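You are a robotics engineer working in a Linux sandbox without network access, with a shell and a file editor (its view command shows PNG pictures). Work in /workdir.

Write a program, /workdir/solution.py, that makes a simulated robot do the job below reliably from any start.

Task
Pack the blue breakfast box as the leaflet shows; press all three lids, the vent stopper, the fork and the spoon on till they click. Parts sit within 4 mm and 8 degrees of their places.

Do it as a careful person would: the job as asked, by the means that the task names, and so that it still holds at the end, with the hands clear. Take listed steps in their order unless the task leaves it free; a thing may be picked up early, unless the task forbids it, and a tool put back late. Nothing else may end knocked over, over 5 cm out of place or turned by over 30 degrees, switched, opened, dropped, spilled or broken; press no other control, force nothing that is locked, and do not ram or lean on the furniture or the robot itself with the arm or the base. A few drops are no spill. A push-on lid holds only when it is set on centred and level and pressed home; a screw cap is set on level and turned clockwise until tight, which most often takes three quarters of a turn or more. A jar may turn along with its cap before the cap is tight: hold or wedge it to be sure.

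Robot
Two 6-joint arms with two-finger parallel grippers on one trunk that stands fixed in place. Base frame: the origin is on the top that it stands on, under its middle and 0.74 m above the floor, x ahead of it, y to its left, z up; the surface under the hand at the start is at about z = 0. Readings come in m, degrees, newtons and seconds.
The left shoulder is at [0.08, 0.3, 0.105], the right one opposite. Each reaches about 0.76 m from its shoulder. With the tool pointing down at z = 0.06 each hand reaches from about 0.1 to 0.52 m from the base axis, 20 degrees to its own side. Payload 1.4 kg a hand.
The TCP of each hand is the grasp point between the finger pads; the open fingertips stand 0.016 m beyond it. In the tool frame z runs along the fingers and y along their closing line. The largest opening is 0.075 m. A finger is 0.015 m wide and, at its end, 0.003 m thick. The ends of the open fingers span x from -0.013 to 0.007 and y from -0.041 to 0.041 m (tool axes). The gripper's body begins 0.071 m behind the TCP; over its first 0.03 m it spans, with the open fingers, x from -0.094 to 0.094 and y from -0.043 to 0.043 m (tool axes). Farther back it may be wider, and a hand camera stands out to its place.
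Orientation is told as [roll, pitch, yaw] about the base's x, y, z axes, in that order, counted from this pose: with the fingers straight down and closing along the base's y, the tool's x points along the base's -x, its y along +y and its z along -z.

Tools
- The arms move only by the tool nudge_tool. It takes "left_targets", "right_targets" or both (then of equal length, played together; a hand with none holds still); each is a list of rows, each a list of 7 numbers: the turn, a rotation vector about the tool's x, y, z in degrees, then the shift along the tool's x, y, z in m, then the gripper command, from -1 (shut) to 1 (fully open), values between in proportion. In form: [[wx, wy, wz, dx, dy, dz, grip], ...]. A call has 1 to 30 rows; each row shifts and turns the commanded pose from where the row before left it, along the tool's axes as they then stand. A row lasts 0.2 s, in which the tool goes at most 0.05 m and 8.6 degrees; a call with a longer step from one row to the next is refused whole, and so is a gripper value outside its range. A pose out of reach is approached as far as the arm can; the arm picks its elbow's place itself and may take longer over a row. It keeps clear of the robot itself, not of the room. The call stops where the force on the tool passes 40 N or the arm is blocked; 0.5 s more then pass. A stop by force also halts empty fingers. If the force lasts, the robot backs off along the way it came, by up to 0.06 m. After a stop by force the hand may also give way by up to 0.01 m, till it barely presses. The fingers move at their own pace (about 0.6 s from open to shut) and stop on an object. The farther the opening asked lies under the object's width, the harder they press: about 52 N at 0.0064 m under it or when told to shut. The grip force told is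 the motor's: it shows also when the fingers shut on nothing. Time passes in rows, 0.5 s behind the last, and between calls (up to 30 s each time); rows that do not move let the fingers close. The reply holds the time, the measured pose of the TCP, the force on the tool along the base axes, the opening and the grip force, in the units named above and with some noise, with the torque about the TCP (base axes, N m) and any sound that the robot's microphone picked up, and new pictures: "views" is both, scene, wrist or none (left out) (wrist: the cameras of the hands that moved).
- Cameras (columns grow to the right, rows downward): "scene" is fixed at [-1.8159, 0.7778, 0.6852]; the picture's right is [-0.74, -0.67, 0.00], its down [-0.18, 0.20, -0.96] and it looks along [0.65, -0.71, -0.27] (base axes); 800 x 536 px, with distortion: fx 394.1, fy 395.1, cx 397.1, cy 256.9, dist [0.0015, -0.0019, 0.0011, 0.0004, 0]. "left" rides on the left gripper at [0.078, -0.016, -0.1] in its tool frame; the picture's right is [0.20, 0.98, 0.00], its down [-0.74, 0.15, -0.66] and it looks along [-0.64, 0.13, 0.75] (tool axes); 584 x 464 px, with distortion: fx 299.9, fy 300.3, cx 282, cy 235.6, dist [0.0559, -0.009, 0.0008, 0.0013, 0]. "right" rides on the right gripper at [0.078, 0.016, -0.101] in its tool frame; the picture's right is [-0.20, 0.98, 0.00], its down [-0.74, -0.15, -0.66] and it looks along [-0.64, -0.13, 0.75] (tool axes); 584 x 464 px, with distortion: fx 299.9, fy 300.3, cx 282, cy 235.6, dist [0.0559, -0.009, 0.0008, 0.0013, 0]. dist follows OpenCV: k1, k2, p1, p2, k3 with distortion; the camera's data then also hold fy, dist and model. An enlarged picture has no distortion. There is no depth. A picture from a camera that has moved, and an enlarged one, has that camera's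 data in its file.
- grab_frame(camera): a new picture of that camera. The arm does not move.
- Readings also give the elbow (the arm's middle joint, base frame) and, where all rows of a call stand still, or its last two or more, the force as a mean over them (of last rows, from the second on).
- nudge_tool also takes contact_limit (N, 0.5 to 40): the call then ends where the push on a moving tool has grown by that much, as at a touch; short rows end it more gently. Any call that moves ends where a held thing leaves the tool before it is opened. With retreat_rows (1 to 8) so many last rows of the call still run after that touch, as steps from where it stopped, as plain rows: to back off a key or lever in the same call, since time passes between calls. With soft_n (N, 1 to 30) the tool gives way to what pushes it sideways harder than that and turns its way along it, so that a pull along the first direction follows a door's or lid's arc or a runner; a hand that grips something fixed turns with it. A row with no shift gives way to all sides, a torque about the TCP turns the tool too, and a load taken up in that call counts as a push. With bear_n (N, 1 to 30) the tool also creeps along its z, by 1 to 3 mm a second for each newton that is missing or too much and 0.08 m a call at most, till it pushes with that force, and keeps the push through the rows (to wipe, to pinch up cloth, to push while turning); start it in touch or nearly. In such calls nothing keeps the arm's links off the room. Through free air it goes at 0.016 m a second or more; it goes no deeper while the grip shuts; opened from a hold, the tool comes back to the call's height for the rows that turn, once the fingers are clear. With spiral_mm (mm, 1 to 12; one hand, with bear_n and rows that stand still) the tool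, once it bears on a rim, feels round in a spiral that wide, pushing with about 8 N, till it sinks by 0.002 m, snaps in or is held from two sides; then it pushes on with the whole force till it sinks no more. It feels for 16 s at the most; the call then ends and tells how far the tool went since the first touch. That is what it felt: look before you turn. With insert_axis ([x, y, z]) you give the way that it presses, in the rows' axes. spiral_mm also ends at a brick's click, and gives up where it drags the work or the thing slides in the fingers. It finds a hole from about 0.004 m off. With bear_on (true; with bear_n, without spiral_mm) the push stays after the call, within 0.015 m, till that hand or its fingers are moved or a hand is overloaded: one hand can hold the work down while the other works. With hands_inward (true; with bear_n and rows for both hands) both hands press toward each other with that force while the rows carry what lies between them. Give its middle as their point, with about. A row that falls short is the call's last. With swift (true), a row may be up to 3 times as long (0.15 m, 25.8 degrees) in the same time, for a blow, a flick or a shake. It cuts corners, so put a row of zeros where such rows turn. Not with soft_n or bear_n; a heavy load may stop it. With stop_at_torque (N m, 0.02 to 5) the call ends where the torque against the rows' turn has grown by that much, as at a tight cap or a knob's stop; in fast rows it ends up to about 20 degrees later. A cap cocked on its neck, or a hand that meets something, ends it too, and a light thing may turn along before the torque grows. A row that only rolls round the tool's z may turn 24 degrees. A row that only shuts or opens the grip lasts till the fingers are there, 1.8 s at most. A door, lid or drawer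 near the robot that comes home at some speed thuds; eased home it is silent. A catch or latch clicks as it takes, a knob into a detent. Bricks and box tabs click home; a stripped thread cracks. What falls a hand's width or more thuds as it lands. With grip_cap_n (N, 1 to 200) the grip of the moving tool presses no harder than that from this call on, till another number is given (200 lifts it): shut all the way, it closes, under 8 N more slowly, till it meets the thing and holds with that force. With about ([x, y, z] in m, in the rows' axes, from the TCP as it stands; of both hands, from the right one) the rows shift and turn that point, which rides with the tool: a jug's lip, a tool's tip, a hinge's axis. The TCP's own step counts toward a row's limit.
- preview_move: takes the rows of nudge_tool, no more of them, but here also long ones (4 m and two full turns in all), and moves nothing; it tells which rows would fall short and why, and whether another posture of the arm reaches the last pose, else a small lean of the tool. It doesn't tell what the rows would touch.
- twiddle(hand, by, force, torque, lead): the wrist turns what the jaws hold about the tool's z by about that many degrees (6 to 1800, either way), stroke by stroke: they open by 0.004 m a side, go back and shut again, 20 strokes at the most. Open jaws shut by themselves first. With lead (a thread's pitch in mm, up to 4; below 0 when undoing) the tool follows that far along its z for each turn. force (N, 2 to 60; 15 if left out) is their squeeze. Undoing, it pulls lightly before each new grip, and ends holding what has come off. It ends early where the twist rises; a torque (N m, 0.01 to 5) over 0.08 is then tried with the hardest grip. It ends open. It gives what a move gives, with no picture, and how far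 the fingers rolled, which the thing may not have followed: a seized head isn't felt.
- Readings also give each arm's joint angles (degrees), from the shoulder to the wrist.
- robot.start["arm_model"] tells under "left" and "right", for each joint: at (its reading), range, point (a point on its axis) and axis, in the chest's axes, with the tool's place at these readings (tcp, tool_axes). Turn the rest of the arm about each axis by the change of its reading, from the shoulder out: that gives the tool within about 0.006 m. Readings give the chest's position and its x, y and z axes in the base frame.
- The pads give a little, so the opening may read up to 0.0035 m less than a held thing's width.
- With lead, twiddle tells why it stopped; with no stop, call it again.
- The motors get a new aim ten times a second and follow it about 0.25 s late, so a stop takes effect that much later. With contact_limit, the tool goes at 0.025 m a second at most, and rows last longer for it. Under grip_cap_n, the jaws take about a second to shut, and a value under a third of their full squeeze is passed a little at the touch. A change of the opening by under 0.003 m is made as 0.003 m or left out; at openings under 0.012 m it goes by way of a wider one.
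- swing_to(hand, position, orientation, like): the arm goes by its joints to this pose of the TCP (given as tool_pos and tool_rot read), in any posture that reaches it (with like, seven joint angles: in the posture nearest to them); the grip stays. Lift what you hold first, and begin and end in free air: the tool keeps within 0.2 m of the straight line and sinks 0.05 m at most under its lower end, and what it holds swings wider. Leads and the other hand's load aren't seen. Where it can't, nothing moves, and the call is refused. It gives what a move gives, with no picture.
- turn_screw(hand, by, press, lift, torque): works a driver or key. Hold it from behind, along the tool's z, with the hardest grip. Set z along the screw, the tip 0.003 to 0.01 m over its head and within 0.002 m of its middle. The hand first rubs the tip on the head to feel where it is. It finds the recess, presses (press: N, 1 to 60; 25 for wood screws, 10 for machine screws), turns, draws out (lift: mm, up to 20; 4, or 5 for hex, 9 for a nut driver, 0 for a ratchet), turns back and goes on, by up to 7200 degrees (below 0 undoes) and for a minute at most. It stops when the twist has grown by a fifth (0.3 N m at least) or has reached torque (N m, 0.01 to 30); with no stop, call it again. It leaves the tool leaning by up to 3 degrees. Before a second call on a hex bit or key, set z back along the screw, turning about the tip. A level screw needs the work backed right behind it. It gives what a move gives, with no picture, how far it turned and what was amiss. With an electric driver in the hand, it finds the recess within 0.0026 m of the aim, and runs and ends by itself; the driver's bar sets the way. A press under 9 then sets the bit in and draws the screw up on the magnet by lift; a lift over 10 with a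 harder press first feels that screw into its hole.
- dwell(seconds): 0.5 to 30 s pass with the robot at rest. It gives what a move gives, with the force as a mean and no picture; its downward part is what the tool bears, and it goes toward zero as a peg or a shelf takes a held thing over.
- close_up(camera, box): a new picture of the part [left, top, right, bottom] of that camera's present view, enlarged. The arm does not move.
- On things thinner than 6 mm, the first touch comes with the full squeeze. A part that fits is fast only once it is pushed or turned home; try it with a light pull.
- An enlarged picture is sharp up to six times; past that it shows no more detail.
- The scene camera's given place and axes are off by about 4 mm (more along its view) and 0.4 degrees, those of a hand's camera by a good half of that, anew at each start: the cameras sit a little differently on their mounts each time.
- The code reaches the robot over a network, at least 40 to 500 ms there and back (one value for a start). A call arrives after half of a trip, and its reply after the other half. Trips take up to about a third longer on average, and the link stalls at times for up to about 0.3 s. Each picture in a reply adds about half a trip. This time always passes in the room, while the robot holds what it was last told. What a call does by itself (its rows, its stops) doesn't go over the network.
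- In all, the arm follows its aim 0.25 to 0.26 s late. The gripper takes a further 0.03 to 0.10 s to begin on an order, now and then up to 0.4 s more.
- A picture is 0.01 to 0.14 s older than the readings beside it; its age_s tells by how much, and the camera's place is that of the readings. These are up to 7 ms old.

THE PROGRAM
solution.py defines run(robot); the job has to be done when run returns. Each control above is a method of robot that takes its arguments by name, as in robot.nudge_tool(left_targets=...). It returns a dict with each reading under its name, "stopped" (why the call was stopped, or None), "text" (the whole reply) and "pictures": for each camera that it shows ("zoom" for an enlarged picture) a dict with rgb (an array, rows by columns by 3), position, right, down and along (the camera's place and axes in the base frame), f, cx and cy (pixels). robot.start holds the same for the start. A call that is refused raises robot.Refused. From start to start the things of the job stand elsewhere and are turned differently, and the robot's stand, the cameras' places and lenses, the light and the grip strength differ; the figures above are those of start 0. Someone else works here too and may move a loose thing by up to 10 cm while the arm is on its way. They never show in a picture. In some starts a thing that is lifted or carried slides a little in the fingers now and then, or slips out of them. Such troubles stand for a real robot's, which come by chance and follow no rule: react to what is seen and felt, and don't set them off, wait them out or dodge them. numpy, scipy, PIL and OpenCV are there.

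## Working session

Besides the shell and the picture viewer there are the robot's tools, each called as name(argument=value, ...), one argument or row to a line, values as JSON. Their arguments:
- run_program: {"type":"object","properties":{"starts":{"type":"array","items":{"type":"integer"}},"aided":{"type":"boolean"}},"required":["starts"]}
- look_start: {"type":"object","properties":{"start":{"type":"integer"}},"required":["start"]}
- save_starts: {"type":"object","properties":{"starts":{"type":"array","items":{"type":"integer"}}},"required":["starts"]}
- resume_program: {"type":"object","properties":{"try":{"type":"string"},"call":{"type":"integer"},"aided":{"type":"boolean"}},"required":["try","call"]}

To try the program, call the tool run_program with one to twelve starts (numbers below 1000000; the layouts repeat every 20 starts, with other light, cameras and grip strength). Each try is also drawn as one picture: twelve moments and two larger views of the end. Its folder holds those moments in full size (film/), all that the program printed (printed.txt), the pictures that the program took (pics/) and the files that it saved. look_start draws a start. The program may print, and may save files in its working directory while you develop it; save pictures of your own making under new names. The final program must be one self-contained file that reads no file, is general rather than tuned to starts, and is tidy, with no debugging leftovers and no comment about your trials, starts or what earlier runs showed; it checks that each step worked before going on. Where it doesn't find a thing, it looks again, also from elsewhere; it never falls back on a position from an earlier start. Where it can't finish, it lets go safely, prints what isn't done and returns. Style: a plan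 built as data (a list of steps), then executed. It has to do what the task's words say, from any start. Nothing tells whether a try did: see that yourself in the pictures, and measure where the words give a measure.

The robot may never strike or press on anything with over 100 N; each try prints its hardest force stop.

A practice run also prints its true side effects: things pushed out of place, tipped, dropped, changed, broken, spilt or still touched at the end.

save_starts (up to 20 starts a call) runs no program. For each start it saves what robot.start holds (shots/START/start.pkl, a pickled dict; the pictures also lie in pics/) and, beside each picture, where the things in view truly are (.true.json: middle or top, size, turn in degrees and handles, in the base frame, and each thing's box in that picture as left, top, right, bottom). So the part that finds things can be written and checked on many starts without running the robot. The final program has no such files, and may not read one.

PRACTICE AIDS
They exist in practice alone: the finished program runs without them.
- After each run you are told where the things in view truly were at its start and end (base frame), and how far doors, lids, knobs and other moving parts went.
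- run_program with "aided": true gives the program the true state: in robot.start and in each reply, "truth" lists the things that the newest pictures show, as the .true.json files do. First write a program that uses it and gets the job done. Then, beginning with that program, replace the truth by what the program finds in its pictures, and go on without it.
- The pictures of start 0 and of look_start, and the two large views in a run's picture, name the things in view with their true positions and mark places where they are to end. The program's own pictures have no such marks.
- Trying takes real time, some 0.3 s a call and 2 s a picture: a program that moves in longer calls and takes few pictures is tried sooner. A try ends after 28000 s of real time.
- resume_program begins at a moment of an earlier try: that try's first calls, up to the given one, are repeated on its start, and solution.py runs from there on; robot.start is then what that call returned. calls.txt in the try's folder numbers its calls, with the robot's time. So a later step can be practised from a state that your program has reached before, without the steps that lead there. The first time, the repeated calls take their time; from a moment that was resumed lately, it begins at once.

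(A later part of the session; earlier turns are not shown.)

```bash
cd /workdir; wc -l src/*; cat src/a_geom.py src/b_chain.py src/c_shape.py
```

```text
  109 src/a_geom.py
  116 src/b_chain.py
  113 src/c_shape.py
  124 src/d_parts.py
   33 src/d_tint.py
  152 src/e_view.py
   84 src/f_calib.py
  216 src/g_world.py
  212 src/h_arm.py
   99 src/i_holds.py
  364 src/j_skills.py
   58 src/k_plan.py
 1680 total
"""Pack the breakfast box as its leaflet shows.

Each arm first looks over the table and calibrates itself on the grain of the
wood. Parts are found by colour and measured by fitting their outlines. PLAN,
at the end of the file, lists the steps; each is checked by sight and repeated
if its part is not in place. Lengths are in m and angles in rad, except in the
shape tables, which are in mm.
"""
from copy import copy
from dataclasses import dataclass, field
from functools import cached_property
from itertools import combinations, product

import cv2
import numpy as np
from scipy.ndimage import gaussian_filter1d
from scipy.optimize import least_squares
from scipy.spatial import ConvexHull
from scipy.spatial.distance import cdist
from scipy.spatial.transform import Rotation

MM = 0.001
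DEG = np.pi / 180
UP = np.array([0.0, 0.0, 1.0])


class Setback(Exception):
    """An attempt went wrong; the step may be tried again."""


# ------------------------------------------------------------------ geometry

def pose(rotation=None, position=None):
    T = np.eye(4)
    if rotation is not None:
        T[:3, :3] = rotation
    if position is not None:
        T[:3, 3] = position
    return T


def turn(vector):
    """The pose that turns by this rotation vector."""
    return pose(cv2.Rodrigues(np.array(vector, float))[0])


def shift(x=0.0, y=0.0, z=0.0):
    return pose(position=[x, y, z])


def spin(axis, angle):
    """Turns about axis 0, 1 or 2; angle may be an array."""
    angle = np.asarray(angle, float)
    T = np.zeros(angle.shape + (4, 4))
    i, j = (axis + 1) % 3, (axis + 2) % 3
    T[..., axis, axis] = T[..., 3, 3] = 1
    T[..., i, i] = T[..., j, j] = np.cos(angle)
    T[..., j, i] = np.sin(angle)
    T[..., i, j] = -T[..., j, i]
    return T


def inverse(T):
    return np.linalg.inv(T)


def apply(T, points):
    return points @ np.swapaxes(T[..., :3, :3], -1, -2) + T[..., None, :3, 3]


def rotvec(T):
    return Rotation.from_matrix(T[..., :3, :3]).as_rotvec()


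def twist(T):
    """A pose as six numbers: rotation vector and shift."""
    return np.r_[rotvec(T), T[:3, 3]]


def untwist(x):
    return shift(*x[3:]) @ turn(x[:3])


def norm(v):
    return np.linalg.norm(v, axis=-1)


def unit(v):
    return v / np.maximum(norm(v), 1e-12)[..., None]


def yaw_of(T):
    return np.arctan2(T[1, 0], T[0, 0])


def lean_of(T):
    return np.arccos(np.clip(T[2, 2], -1, 1))


def wrap(angle, period=2 * np.pi):
    return (angle + period / 2) % period - period / 2


def ramp(value, low, high):
    """0 at low, 1 at high, in proportion between."""
    return np.clip((value - low) / (high - low), 0, 1)


DOWN = spin(1, np.pi)


# ---------------------------------------------------------------- kinematics

class Chain:
    """An arm's joints: swing, shoulder, elbow, wrist pitch, side tilt and roll."""
    STIFFNESS = np.array([300, 480, 340, 25, 25, 25])

    def __init__(self, start, hand):
        model = start['arm_model'][hand]
        real = [0, 1, 3, 4, 5, 6]
        at = np.radians(model['at'])[real]
        point = np.array(model['point'])[real] + start['chest position']
        axis = unit(np.array(model['axis'])[real])
        tool = pose(np.array(model['tool_axes']).T, np.add(model['tcp'], start['chest position']))
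        side = np.sign(axis[0, 2])
        ends = (np.radians(model['range'])[real] - np.array([[0, 0, 0, 0, np.pi / 2, 0]]).T)
        self.limits = np.sort(ends * np.array([[side, 1, 1, 1, side, side]]).T, axis=1)
        self.base = np.r_[point[0, :2], point[1, 2]]
        self.offset = norm(point[1] - self.base)
        self.upper, self.fore = norm(point[2] - point[1]), norm(point[3] - point[2])
        elbow = np.arctan2(np.cross(point[2] - point[1], point[3] - point[2]) @ axis[2],
                           (point[2] - point[1]) @ (point[3] - point[2]))
        self.crank = at[2] - elbow
        wrist = point[4] + axis[4] * ((point[5] - point[4]) @ axis[4])
        self.neck = norm(wrist - point[3])
        self.hand = shift(*(tool[:3, 3] - wrist) @ tool[:3, :3])

    def frames(self, q):
        """The frames at the shoulder, elbow, forearm's end, wrist and tool."""
        q = np.moveaxis(np.asarray(q, float), -1, 0)
        shoulder = shift(*self.base) @ spin(2, q[0]) @ shift(x=self.offset) @ spin(1, q[1])
        elbow = shoulder @ shift(z=self.upper) @ spin(1, q[2] - self.crank)
        end = elbow @ shift(z=self.fore) @ spin(1, q[3] + self.crank)
        wrist = end @ shift(z=self.neck) @ spin(0, q[4]) @ spin(2, q[5])
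        return shoulder, elbow, end, wrist, wrist @ self.hand

    def forward(self, q):
        return self.frames(q)[-1]

    def solve(self, T):
        """The joint angles for tool poses; the elbow's is nan where out of reach."""
        wrist = T @ inverse(self.hand)
        p = wrist[..., :3, 3] - self.base
        swing = np.arctan2(p[..., 1], p[..., 0])
        local = spin(2, -swing) @ wrist
        tilt = -np.arcsin(np.clip(local[..., 1, 2], -1, 1))
        pitch = np.arctan2(local[..., 0, 2], local[..., 2, 2]) % (2 * np.pi)
        roll = np.arctan2(local[..., 1, 0], local[..., 1, 1])
        out = np.hypot(p[..., 0], p[..., 1]) - self.offset - self.neck * np.sin(pitch)
        high = p[..., 2] - self.neck * np.cos(pitch)
        cos = (out ** 2 + high ** 2 - self.upper ** 2 - self.fore ** 2) / (2 * self.upper * self.fore)
        bend = np.arccos(np.where(np.abs(cos) < 1, cos, np.nan))
        shoulder = np.arctan2(out, high) - np.arctan2(self.fore * np.sin(bend), self.upper + self.fore * cos)
        elbow = bend + self.crank
        return np.stack([swing, shoulder, elbow, pitch - shoulder - elbow, tilt, roll], axis=-1)

    def wind_up(self, q, point):
        """How far beyond q the joints are aimed for each newton with which a point of the tool presses down."""
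        heights = apply(self.forward(q + 1e-4 * np.eye(7, 6)), point)[:, 0, 2]
        return (heights[6] - heights[:6]) / 1e-4 / self.STIFFNESS

    def loads(self, q):
        """Gravity's torque on the shoulder, elbow, wrist pitch and side tilt, in N m."""
        shoulder, elbow, end, wrist, tool = (T[..., :3, :] for T in self.frames(q))
        masses = [(tool @ [-0.01, 0, -0.11, 1], 9), (end[..., 3], 9), (elbow[..., 3], 12)]
        joints = [(shoulder, shoulder[..., 1], 3), (elbow, elbow[..., 1], 2),
                  (end, end[..., 1], 1), (wrist, end[..., 0], 1)]
        return np.stack([sum(weight * np.cross(at - frame[..., 3], axis)[..., 2] for at, weight in masses[:n])
                         for frame, axis, n in joints], axis=-1)


class Model:
    """Where a hand and its camera truly are, given the joint readings.

    The errors are: joint offsets, the arm's foot, the camera's mount, and the
    give and the play of the joints that carry weight.
    """
    USUAL = np.r_[np.zeros(6), 0, -0.9 * DEG, 0, 7 * MM, 0, -5 * MM, np.zeros(6), np.array([4, -4, 20, 40, 21, 7]) * DEG / 100]
    DOUBT = np.r_[np.array([1, 0.6, 0.8, 3, 2.5, 2.5, 0.25, 0.4, 0.01]) * DEG, np.array([5, 4, 3]) * MM,
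                  [0.2 * DEG] * 3, np.array([1.8, 1.8, 3.5]) * MM, np.array([2, 5, 20, 20, 7, 5]) * DEG / 100]

    def __init__(self, start, hand):
        self.chain = Chain(start, hand)
        self.told_mount = inverse(read_pose(start, hand)) @ camera_pose(start['pictures'][hand])
        self.set(self.USUAL)

    def set(self, errors):
        self.errors = errors
        self.foot = shift(*self.chain.base[:2]) @ untwist(errors[6:12]) @ shift(*-self.chain.base[:2])
        self.mount = self.told_mount @ untwist(errors[12:18])

    def slack(self, q):
        loads = self.chain.loads(q)
        slack = np.zeros(np.shape(q)) + self.errors[:6]
        slack[..., 1:5] += loads * self.errors[18:22]
        slack[..., [1, 4]] += np.tanh(10 * loads[..., [0, 3]]) * self.errors[22:]
        return slack

    def tool(self, q):
        return self.foot @ self.chain.forward(q + self.slack(q))

    def joints(self, T):
        """The readings at which the tool truly has the pose T."""
        q = self.chain.solve(inverse(self.foot) @ T)
        return q - self.slack(q - self.errors[:6])


def read_pose(reply, hand):
    angles = Rotation.from_euler('xyz', reply[hand + '_tool_rot'], degrees=True)
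    return pose(angles.as_matrix(), reply[hand + '_tool_pos']) @ DOWN


def camera_pose(picture):
    u, _, v = np.linalg.svd(np.c_[picture['right'], picture['down'], picture['along']])
    return pose(u @ v, picture['position'])


# -------------------------------------------------------------------- shapes

def block(x, y, z):
    """The corners of a cuboid; each argument holds its two bounds."""
    return np.array([(a, b, c) for a in x for b in y for c in z], float)


def ring(length, width, radius, z, x=0.0, y=0.0, steps=4):
    """The outline of a rounded rectangle at height z."""
    angle = (np.arange(4)[:, None] + np.linspace(0, 1, steps + 1)).ravel() * np.pi / 2
    corner = np.repeat([[1, 1], [-1, 1], [-1, -1], [1, -1]], steps + 1, axis=0)
    flat = corner * [length / 2 - radius, width / 2 - radius] + radius * np.c_[np.cos(angle), np.sin(angle)]
    return np.c_[flat + [x, y], np.full(len(flat), z)]


def oval(length, width, z, x=0.0, y=0.0, steps=32):
    angle = np.arange(steps) * 2 * np.pi / steps
    return np.c_[x + length / 2 * np.cos(angle), y + width / 2 * np.sin(angle), np.full(steps, z)]


def lathe(*levels, steps=32):
    """A round solid from its (diameter, height) levels."""
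    return np.vstack([oval(d, d, z, steps=steps) for d, z in levels])


def prism(outline, low, high):
    return np.array([(x, y, z) for x, y, *_ in outline for z in (low, high)], float)


def bar(x, y, z, bevel):
    """A cuboid with bevelled edges."""
    inner = np.array([x, y, z]) + [bevel, -bevel]
    return np.vstack([block(*np.where(np.arange(3)[:, None] == axis, [x, y, z], inner)) for axis in range(3)])


class Shape:
    """A union of convex solids, with sample points along the edges that show.

    The edges are those of the outline solids, if these are given apart, and
    those of the loops, which are drawn on faces that look up; keep picks among them by their ends.
    A smooth shape shows no creases.
    """

    def __init__(self, solids, outline=None, loops=(), spacing=3.0, keep=None, smooth=False):
        self.solids = [s * MM for s in solids]
        self.planes = [np.unique(ConvexHull(s).equations.round(6), axis=0) for s in self.solids]
        self.corners = np.vstack(self.solids)
        self.low, self.high = self.corners.min(0), self.corners.max(0)
        self.middle, self.radius = (self.low + self.high) / 2, norm(self.high - self.low) / 2
        edges = [(a, b, UP, UP) for loop in loops for a, b in zip(loop, np.roll(loop, 1, axis=0))]
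        for solid in solids if outline is None else outline:
            hull = ConvexHull(solid)
            normal = hull.equations[:, :3]
            edges += [(*solid[np.delete(hull.simplices[i], k)], normal[i], normal[j])
                      for (i, k), j in np.ndenumerate(hull.neighbors) if i < j and normal[i] @ normal[j] < 0.9999]
        a, b, first, second = np.moveaxis(np.array([e for e in edges if not keep or keep(e[0], e[1])]), 1, 0)
        count = np.ceil(norm(b - a) / spacing).astype(int)
        edge = np.repeat(np.arange(len(a)), count)
        share = np.concatenate([(np.arange(n) + 0.5) / n for n in count if n])
        self.points = (a[edge] + share[:, None] * (b - a)[edge]) * MM
        self.tangents = unit(b - a)[edge]
        self.faces = np.stack([first[edge], second[edge]])
        self.lengths = norm(b - a)[edge] / count[edge] * MM
        bend = (first * second).sum(1)[edge]
        self.sharp = (bend < 0.8) & (not smooth) | (bend > 0.9999)
        apart = self.points[self.sharp] - self.points[:, None]
        across = norm(np.cross(apart, self.tangents[:, None]))
        beside = (np.abs(self.tangents @ self.tangents[self.sharp].T) > 0.9) & (across > 0.6 * MM) & (across > 0.45 * norm(apart))
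        self.rooms = np.where(beside, across, 1).min(1, initial=1)

    def skin(self, spacing):
        """Points all over the solids' faces, closer together on small solids."""
        points = [self.corners]
        for solid in self.solids:
            step = max(spacing, norm(np.ptp(solid, axis=0)) / 14)
            for a, b, c in solid[ConvexHull(solid).simplices]:
                count = int(max(norm(b - a), norm(c - a), norm(c - b)) / step) + 1
                shares = np.array([(i, j) for i in range(count + 1) for j in range(count + 1 - i)]) / count
                points.append(a + shares @ [b - a, c - a])
        points = np.vstack(points)
        return points[np.unique(np.round(points / spacing), axis=0, return_index=True)[1]]

    def distance(self, points):
        """How far points lie outside; less than the truth near corners."""
        return np.min([(points @ p[:, :3].T + p[:, 3]).max(-1) for p in self.planes], axis=0)

    def hides(self, eye, points, grow):
        """Whether the shape, grown by a margin, lies between eye and each point."""
        hidden = np.zeros(len(points), bool)
        near = np.flatnonzero(norm(np.cross(unit(points - eye), self.middle - eye)) < self.radius + 2 * abs(grow))
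        for p in self.planes if len(near) else ():
            start = p[:, :3] @ eye + p[:, 3] - grow
            gain = start - (points[near] @ p[:, :3].T + p[:, 3] - grow)
            crossing = start / np.where(gain == 0, 1e-12, gain)
            enter = np.where(gain >= 0, crossing, 0).max(1).clip(0)
            hidden[near] |= enter < np.where(gain < 0, crossing, 1).min(1).clip(None, 1)
        return hidden

    def edges(self, eye, blur=0.0):
        """The samples that show from eye, their outward ways, and which bound the whole shape.

        A crease that lies within the angle blur of another edge is left out.
        """
        facing = (self.faces * (eye - self.points)).sum(-1) > 0
        rim = facing[0] != facing[1]
        shown = np.flatnonzero(rim | (facing[0] & self.sharp & (self.rooms > blur * norm(eye - self.points))))
        shown = shown[~self.hides(eye, self.points[shown], -0.2 * MM)]
        ray = self.points[shown] - eye
        outward = unit(np.cross(ray, self.tangents[shown]))
        outward *= np.where((outward * self.faces[:, shown].sum(0)).sum(1) < 0, -1, 1)[:, None]
        return shown, outward, rim[shown] & ~self.hides(eye, eye + 3 * (ray + 0.8 * MM * outward), 0)
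```

```bash
cd /workdir; cat src/d_parts.py src/d_tint.py src/e_view.py
```

```text
def slab(length, width, radius, low, high, steps=4):
    return prism(ring(length, width, radius, 0, steps=steps), low, high)


def plate(length):
    """A divider's plate, with its chamfered corners."""
    side = ((length / 2 - 2, 0), (length / 2, 2), (length / 2, 43.6), (length / 2 - 2, 45.6))
    return np.array([(x, sign * y, z) for x in (-1.5, 1.5) for sign in (1, -1) for y, z in side])


def mirrored(*solids):
    """The solids and their mirror images in y."""
    return [np.array(solid, float) * [1, side, 1] for solid in solids for side in (1, -1)]


def cuts(*levels):
    """A finger's solids from its (z, back, thickness) levels."""
    faces = [block((back, 7), (0, thickness), [z]) for z, back, thickness in levels]
    return [np.vstack(pair) for pair in zip(faces, faces[1:])]


FINGER = cuts((16, -6, 3), (-15, -33, 8.5), (-38, -54, 20), (-44, -76, 24), (-60, -98, 36), (-85, -98, 45))
FINGERS = [Shape([solid * [1, side, 1] for solid in FINGER]) for side in (1, -1)]
PALM = Shape([block((-92, 10), (-60, 60), (-100, -65))], spacing=8)
BRACKET = Shape([block((-75, 98), (-43, 43), (-125, -85)), block((-80, -5), (-38, 38), (-205, -125))], spacing=10)
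LINK = Shape([lathe((80, 0), (80, 130), steps=8)], spacing=50)
TIP = np.vstack([block((-5.6, 5.55), (37.5, 40.25), [14.75]), block((-27.6, 5.8), (37.6, 44.5), [-10.25])])
FINGERTIPS = Shape(mirrored(TIP), spacing=1.0, keep=lambda a, b: max(a[2], b[2]) > 0)


def hand_shapes(tool, opening):
    return [(FINGERS[0], tool @ shift(y=opening / 2)), (FINGERS[1], tool @ shift(y=-opening / 2)), (PALM, tool)]


BOX = Shape([block((-93, 93), (-59, 59), (0, 4)), block((93.2, 95.6), (-56, 56), (0, 56)),
             block((-95.6, -93.2), (-56, 56), (0, 56)), block((89.5, 94), (-5.5, 5.5), (0, 52)),
             *mirrored(block((-90, 90), (59.2, 61.6), (0, 56)), block((14.5, 25.5), (55.5, 60), (0, 52)),
                       *(prism([(88 * s, 59.2), (90 * s, 61.6), (95.6 * s, 56), (93.2 * s, 54)], 0, 56) for s in (1, -1)))],
            outline=[slab(191.2, 123.2, 8, 14, 56)], loops=[ring(186.4, 118.4, 5.6, 56)], spacing=4,
            keep=lambda a, b: max(a[2], b[2]) > 50)
LONG_DIVIDER = Shape([plate(116), *mirrored(block((0, 5.5), (2, 5), (0, 45)))], outline=[plate(116)])
SHORT_DIVIDER = Shape([plate(70)])
POT = Shape([lathe((40.5, 0), (41.8, 0.8), (42.4, 35.8))], loops=[oval(38, 38, 35.8)])
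POT_LID = Shape([lathe((48.3, 0), (48.3, 9.5), (47.8, 10.1), (46.8, 10.3))])
SANDWICH = Shape([np.vstack([slab(96.8, 43.3, 5, 1.5, 29.5, 2), slab(93.8, 40.3, 4, 0, 31, 2)])], smooth=True)
FORK_PRINT = np.array([(-68.5, -3.3), (19, -3.3), (35.2, -12.2), (42, -12.2), (42, 12.2), (35.2, 12.2), (19, 3.3), (-68.5, 3.3)])
LID_PLATE = slab(199.1, 131.3, 8.5, 0, 11.1)
BOX_LID = Shape([LID_PLATE, bar((-30, 30), (-6, 6), (10, 31), 1),
                 *mirrored(*(block((x - 3, x + 3), (33.7, 52.3), (11, 22)) for x in (-57, 12)))], outline=[LID_PLATE],
                loops=[oval(48.8, 29.6, 11.1, 43.9, 43), np.c_[FORK_PRINT - [0, 43], [11.1] * 8], oval(8.8, 8.8, 11.1, 74, steps=12)])
STOPPER = Shape([lathe((18.4, 5), (18.4, 15), (17.2, 16.4), (14.4, 17)), lathe((8, 0), (8, 5), steps=12)], spacing=1.5)
STEM = bar((-68.5, 20), (-6, 6), (0, 9), 0.8)
FORK = Shape([STEM, prism(np.vstack(mirrored([(19, 5, 0), (35.5, 12.2, 0), (68.5, 11, 0)])), 2.5, 6.5)],
             smooth=True, spacing=2.5, keep=lambda a, b: min(a[0], b[0]) < 60)
SPOON = Shape([STEM, np.vstack([oval(48.5, 30, 8.5, 44), oval(48.5, 30, 7, 44), oval(29, 18, 2, 44)])], smooth=True, spacing=2.5)
BOARD = Shape([slab(300, 300, 15, 0, 10)], spacing=8, smooth=True)
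LEAFLET = Shape([np.vstack([block((-96.5, 96.5), (-210, 210), [0]), block((44, 50), (-210, 210), [265])])], spacing=10)
HOLDER = Shape([block((-9, 9), (-5, 5), (0, 16))])
RAIL = Shape([block((-3, 3), (-32, 32), (-8, 0))])
POLE = Shape([lathe((120, 0), (120, 90), steps=12), lathe((90, 0), (90, 600), steps=12)], spacing=20)
FOOT = Shape([block((-45, 45), (-105, 105), (0, 22)), block((-45, 45), (-45, 45), (0, 120))], spacing=10)


@dataclass(eq=False)
class Kind:
    """What things of one kind have in common; lengths in mm.

    period: the turn after which it is the same (0 if round).
    floor, level: the usual height of its underside, and the height over that at which it is looked for.
    lean: how far it may lean, in degrees.
    reach: how far from a first guess its edges are looked for.
    marks: pairs of points that differ in lightness unless it is half a turn off.
    lies: how it rests when tipped over.
    grips: where the fingertips go, the turn of their closing line from y (None: any) and the width there.
    squeeze, give, shut: the grip's most force in N, how much narrower that makes it, and the opening asked.
    stands: the fixtures that it rests in at first.
    """
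    shape: Shape
    period: float
    floor: float
    level: float
    grips: tuple = ()
    squeeze: float = 200
    give: float = 2
    shut: float = 0
    lean: float = 0.3
    reach: float = 12
    marks: tuple = ()
    lies: tuple = ()
    stands: tuple = ()
    rolls: tuple = (0,)


def streak(start, end, aside):
    """Points along a line, each paired with one beside it."""
    line = np.linspace(start, end, 8)
    return np.stack([line, line + aside], axis=1) * MM


HALF, WHOLE = np.pi, 2 * np.pi
SLOTS = [streak((91, 0, 25), (91, 0, 50), (0, aside, 0)) for aside in (14, -14)] + [
    streak((20, y, 25), (20, y, 50), (aside, 0, 0)) for y in (-57, 57) for aside in (14, -14)]
RIBS = [streak((3.5, y, 45), (5, y, 45), (0, 4 * y, 0)) for y in (-3.5, 3.5)]
PRINTS = [streak((30, 43, 11), (58, 43, 11), (0, -21, 0)), streak((72, 0, 11), (76, 0, 11), (0, 12, 0))]
CUTLERY_GRIPS = [((-20, 0, z), 0, 12) for z in (0, 3)]
RAILS = [(RAIL, shift(x * MM)) for x in (-55, 15)]
KINDS = {
    'leaflet': Kind(LEAFLET, HALF, 0, 0, reach=25),
    'board': Kind(BOARD, HALF / 2, 0, 10),
    'box': Kind(BOX, WHOLE, 0, 40, marks=SLOTS),
    'long divider': Kind(LONG_DIVIDER, WHOLE, 10, 45, [((0, y, 31), 90, 3) for y in (-22, 22)], reach=3, marks=RIBS,
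                         stands=[(HOLDER, shift(y=y * MM)) for y in (-35, 35)]),
    'short divider': Kind(SHORT_DIVIDER, HALF, 10, 45, [((0, y, 31), 90, 3) for y in (0, -10, 10)], reach=3,
                          stands=[(HOLDER, shift(y=y * MM)) for y in (-21, 21)]),
    'pot': Kind(POT, 0, 5, 20, [((0, 0, 23), None, 41)], 10, lean=8, lies=[shift(-18 * MM, 0, 21 * MM) @ spin(1, HALF / 2)]),
    'pot lid': Kind(POT_LID, 0, 5, 7, [((0, 0, 3.5), None, 48)], lean=8),
    'sandwich': Kind(SANDWICH, HALF, 5, 25, [((x, 0, 21), 0, 43) for x in (0, -10, 10)], 3.5, 6, 37, lean=8, rolls=(0, -8, 8, -16, 16)),
    'box lid': Kind(BOX_LID, WHOLE, 8, 10, [((0, 0, 15), 0, 12)], lean=4, marks=PRINTS),
    'stopper': Kind(STOPPER, 0, 2, 12, [((0, 0, 8), None, 18)], lean=8, reach=8),
    'fork': Kind(FORK, WHOLE, 18, 5, CUTLERY_GRIPS, lean=1, stands=RAILS),
    'spoon': Kind(SPOON, WHOLE, 18, 5, CUTLERY_GRIPS, lean=1, stands=RAILS),
}


# ------------------------------------------------------------------- colours

GREYS = ('dark', 'grey', 'pale', 'white')


def is_wood(rgb):
    red, green, blue = np.moveaxis(rgb.astype(np.float32) + 1, -1, 0)
    return (red > 1.2 * blue) & (red < 2.6 * blue) & (green > 0.55 * red) & (green < 0.92 * red) & (red > 50)


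def likeness(rgb, wood, colour):
    """How much each pixel looks like the colour, judged against the wood in the same camera."""
    r, g, b = np.moveaxis(np.log((cv2.GaussianBlur(rgb, (0, 0), 0.7) + np.float32(4)) / np.float32(wood + 4)), -1, 0)
    red, yellow, light = r - g, g - b, g
    warm, hue = red + yellow, yellow - red
    grey = ramp(warm, -0.12, -0.25) * ramp(warm, -1.05, -0.9)
    orange = ramp(red - 0.35 * yellow, 0.08, 0.15) * ramp(red, 0.08, 0.18)
    return {
        'wood': lambda: is_wood(rgb),
        'dark': lambda: ramp(light, -0.2, -0.8),
        'grey': lambda: grey * ramp(hue, 0.45, 0.3),
        'pale': lambda: grey * ramp(light - np.minimum(warm + 0.5, 0) * 2, -0.55, -0.2),
        'white': lambda: grey * ramp(light, -0.1, 0.2),
        'ridge': lambda: grey * ramp(light - cv2.morphologyEx(light, cv2.MORPH_OPEN, np.ones((11, 11))), 0.05, 0.3),
        'warm': lambda: ramp(warm, -0.3, -0.1) * ramp(light, -1.6, -1.2),
        'blue': lambda: ramp(warm, -0.55, -0.8),
        'green': lambda: ramp(hue, 0.3, 0.55) * ramp(red, -0.08, -0.18),
        'red': lambda: ramp(hue, -0.3, -0.55),
        'orange': lambda: orange * ramp(hue, -0.38, -0.22),
        'toast': lambda: ramp(hue, 0.04, 0.12) * ramp(yellow, -0.06, 0.04) * ramp(red, -0.28, -0.18) * (1 - orange),
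    }[colour]()


# ------------------------------------------------------------------ pictures

class View:
    """An undistorted picture from a hand camera."""

    def __init__(self, model, q, opening, picture):
        self.model, self.q, self.opening = model, q, opening
        self.rgb = cv2.GaussianBlur(picture['rgb'], (0, 0), 0.6)
        self.f, self.centre = picture['f'], np.array([picture['cx'], picture['cy']])
        self.size = np.array(self.rgb.shape[1::-1])
        self.masks, self.load = {}, []
        self.place(model.tool(self.q) @ model.mount)

    def place(self, camera):
        self.camera, self.eye = camera, camera[:3, 3]
        self.tool = camera @ inverse(self.model.mount)

    def pixels(self, points):
        local = (points - self.eye) @ self.camera[:3, :3]
        return local[..., :2] / np.maximum(local[..., 2:], 1e-3) * self.f + self.centre

    def rays(self, pixels):
        """The ways to these pixels, in the camera's axes."""
        return np.c_[(pixels - self.centre) / self.f, np.ones(len(pixels))]

    def sample(self, image, points):
        """An image's values at a table of points."""
        return cv2.remap(image, self.pixels(points).astype(np.float32), None, cv2.INTER_LINEAR,
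                         borderMode=cv2.BORDER_REPLICATE)

    def shows(self, points, screens, margin=1.5 * MM):
        """Which points are in the picture and clear of the screens, given as (shape, pose)."""
        pixels = self.pixels(points)
        shown = ((pixels > 4) & (pixels < self.size - 5)).all(1)
        for shape, T in screens:
            local = inverse(T)
            shown[shown] = ~shape.hides(apply(local, self.eye)[0], apply(local, points[shown]), margin)
        return shown

    def hand(self):
        return hand_shapes(self.tool, self.opening) + self.load

    def mask(self, colour):
        """How much each pixel looks like the colour, from 0 to 1."""
        if colour not in self.masks:
            self.masks[colour] = (255 * likeness(self.rgb, self.model.wood, colour)).astype(np.uint8)
        return self.masks[colour].astype(np.float32) / 255


@dataclass
class Guess:
    """A shape's pose, with its doubt about and along the axes of a frame."""
    shape: Shape
    colour: str
    pose: np.ndarray
    doubt: np.ndarray
    frame: np.ndarray = None
    seen: float = 0.0
    match: float = 0.0
    covariance: np.ndarray = None


def doubt(lean, yaw, side, height):
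    """A doubt from its values in degrees and mm."""
    return np.array([lean * DEG, lean * DEG, yaw * DEG, side * MM, side * MM, height * MM])


def trace(view, guess, screens, reach):
    """Looks for the guess's edges within reach.

    Gives the edge points on the shape, the planes through the eye on which they
    were found, the weight and precision of each, and whether its colour is right.
    """
    shape, T = guess.shape, guess.pose
    index, outward, outer = shape.edges(apply(inverse(T), view.eye)[0], 5 / view.f)
    coarse = reach > 3 * MM
    keep = view.shows(apply(T, shape.points[index]), screens) & (outer | (not coarse))
    if keep.sum() < 3:
        return None
    index, outward, outer = index[keep], outward[keep] @ T[:3, :3].T, outer[keep]
    points, along = apply(T, shape.points[index]), shape.tangents[index] @ T[:3, :3].T
    ray = points - view.eye
    pixel = norm(ray) / view.f
    span = np.maximum(reach, 4.5 * pixel)
    steps = np.linspace(-1, 1, 29)
    lines = points[:, None] + (span[:, None] * steps)[..., None] * outward[:, None]
    colours = sum(view.sample(view.rgb, lines + side * along[:, None]).astype(np.float32)
                  for side in (-0.7 * MM, 0, 0.7 * MM)) / 3
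    like = view.sample(view.mask(guess.colour), lines)
    change = gaussian_filter1d(colours, 1.4, axis=1, order=1) / (colours.mean((1, 2), keepdims=True) + 30)
    if guess.colour not in GREYS:
        change[outer] -= 0.8 * change[outer].mean(2, keepdims=True)
    edge = norm(change)
    drop = np.maximum(-gaussian_filter1d(like, 2.0, axis=1, order=1) * 5, 0)
    signal = drop if coarse else edge
    score = signal if coarse else signal * np.where(outer[:, None], 20 + 40 * drop, 20 - 15 * drop)
    peak = (signal >= np.roll(signal, 1, 1)) & (signal > np.roll(signal, -1, 1)) & (np.abs(steps) < 0.9)
    best = (peak * score * np.exp(-1.5 * steps ** 2)).argmax(1).clip(1, len(steps) - 2)
    before, top, after = (signal[np.arange(len(best)), best + i] for i in (-1, 0, 1))
    offset = steps[best] + (after - before) / np.maximum(2 * top - before - after, 1e-6) / 28
    planes = unit(outward - (offset.clip(-1, 1) * span / (ray * ray).sum(1))[:, None] * ray)
    lengths = shape.lengths[index] * norm(np.cross(along, unit(ray)))
    found = ramp(score[np.arange(len(best)), best], 0.1, 0.5) * peak.any(1)
    precision = np.hypot(0.3 * reach, 0.6 * pixel)
    right = np.where(outer, like[:, 6:12].max(1), np.nan)
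    return shape.points[index], planes @ view.camera[:3, :3], lengths, found, precision, right


def fit(views, guesses, screens=(), reach=10 * MM, loose=(), hand=True):
    """Moves the guesses, and the loose views, until the edges lie on those seen.

    Each has seven unknowns: its turn, its shift and how much larger its outline looks than it is.
    """
    frames = [shift(*apply(g.pose, g.shape.middle)[0]) if g.frame is None else g.frame for g in guesses]
    frames += [frames[0]] * len(loose)
    doubts = np.c_[[g.doubt for g in guesses] + [doubt(0.6, 0.6, 6, 4)] * len(loose), [0.25 * MM] * len(frames)].ravel()
    homes = [g.pose for g in guesses] + [v.camera for v in loose]
    errors = np.zeros((len(frames), 7))
    reaches = [r for r in reach * 0.6 ** np.arange(9) if r > 1.2 * MM] + [1.2 * MM, 1 * MM]
    for reach in reaches:
        traces = []
        for view, (i, guess) in product(views, enumerate(guesses)):
            others = [(g.shape, g.pose) for g in guesses if g is not guess] + (view.hand() if hand else [])
            traces.append((view, i, trace(view, guess, others + list(screens), reach)))
        for _ in range(3):
            normal, pull = np.diag(doubts ** -2), -errors.ravel() / doubts ** 2
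            tally = np.zeros((len(guesses), 4))
            for view, i, (local, planes, lengths, found, precision, right) in (t for t in traces if t[2]):
                points, planes, outer = apply(guesses[i].pose, local), planes @ view.camera[:3, :3].T, np.isfinite(right)
                miss = (planes * (points - view.eye)).sum(1) + outer * errors[i, 6]
                slope = np.zeros((len(points), len(frames), 7))
                slope[:, i, 6] = outer
                for k, sign in [(i, 1)] + [(len(guesses) + n, -1) for n, v in enumerate(loose) if v is view]:
                    axes, origin = frames[k][:3, :3], frames[k][:3, 3] + frames[k][:3, :3] @ errors[k, 3:6]
                    slope[:, k, :6] = sign * np.c_[np.cross(points - origin, planes) @ axes, planes @ axes]
                slope = slope.reshape(len(points), -1)
                weight = found * lengths / (8 * MM) / (precision ** 2 + miss ** 2)
                normal += slope.T @ (weight[:, None] * slope)
                pull -= slope.T @ (weight * miss)
                tally[i] += [lengths.sum(), lengths @ (found * (np.abs(miss) < 2 * precision)), lengths @ outer, np.nansum(lengths * right)]
            for k, step in enumerate(np.linalg.solve(normal, pull).reshape(-1, 7)):
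                errors[k] = np.r_[rotvec(turn(step[:3]) @ turn(errors[k, :3])), errors[k, 3:] + step[3:]]
                moved = frames[k] @ untwist(errors[k, :6]) @ inverse(frames[k]) @ homes[k]
                if k < len(guesses):
                    guesses[k].pose = moved
                else:
                    loose[k - len(guesses)].place(moved)
    for i, (guess, (seen, found, outer, right)) in enumerate(zip(guesses, tally)):
        guess.seen, guess.match = seen, found / (seen + 1e-9) * (right + 1e-9) / (outer + 1e-9)
        guess.covariance = np.linalg.inv(normal)[7 * i:7 * i + 6, 7 * i:7 * i + 6]
```

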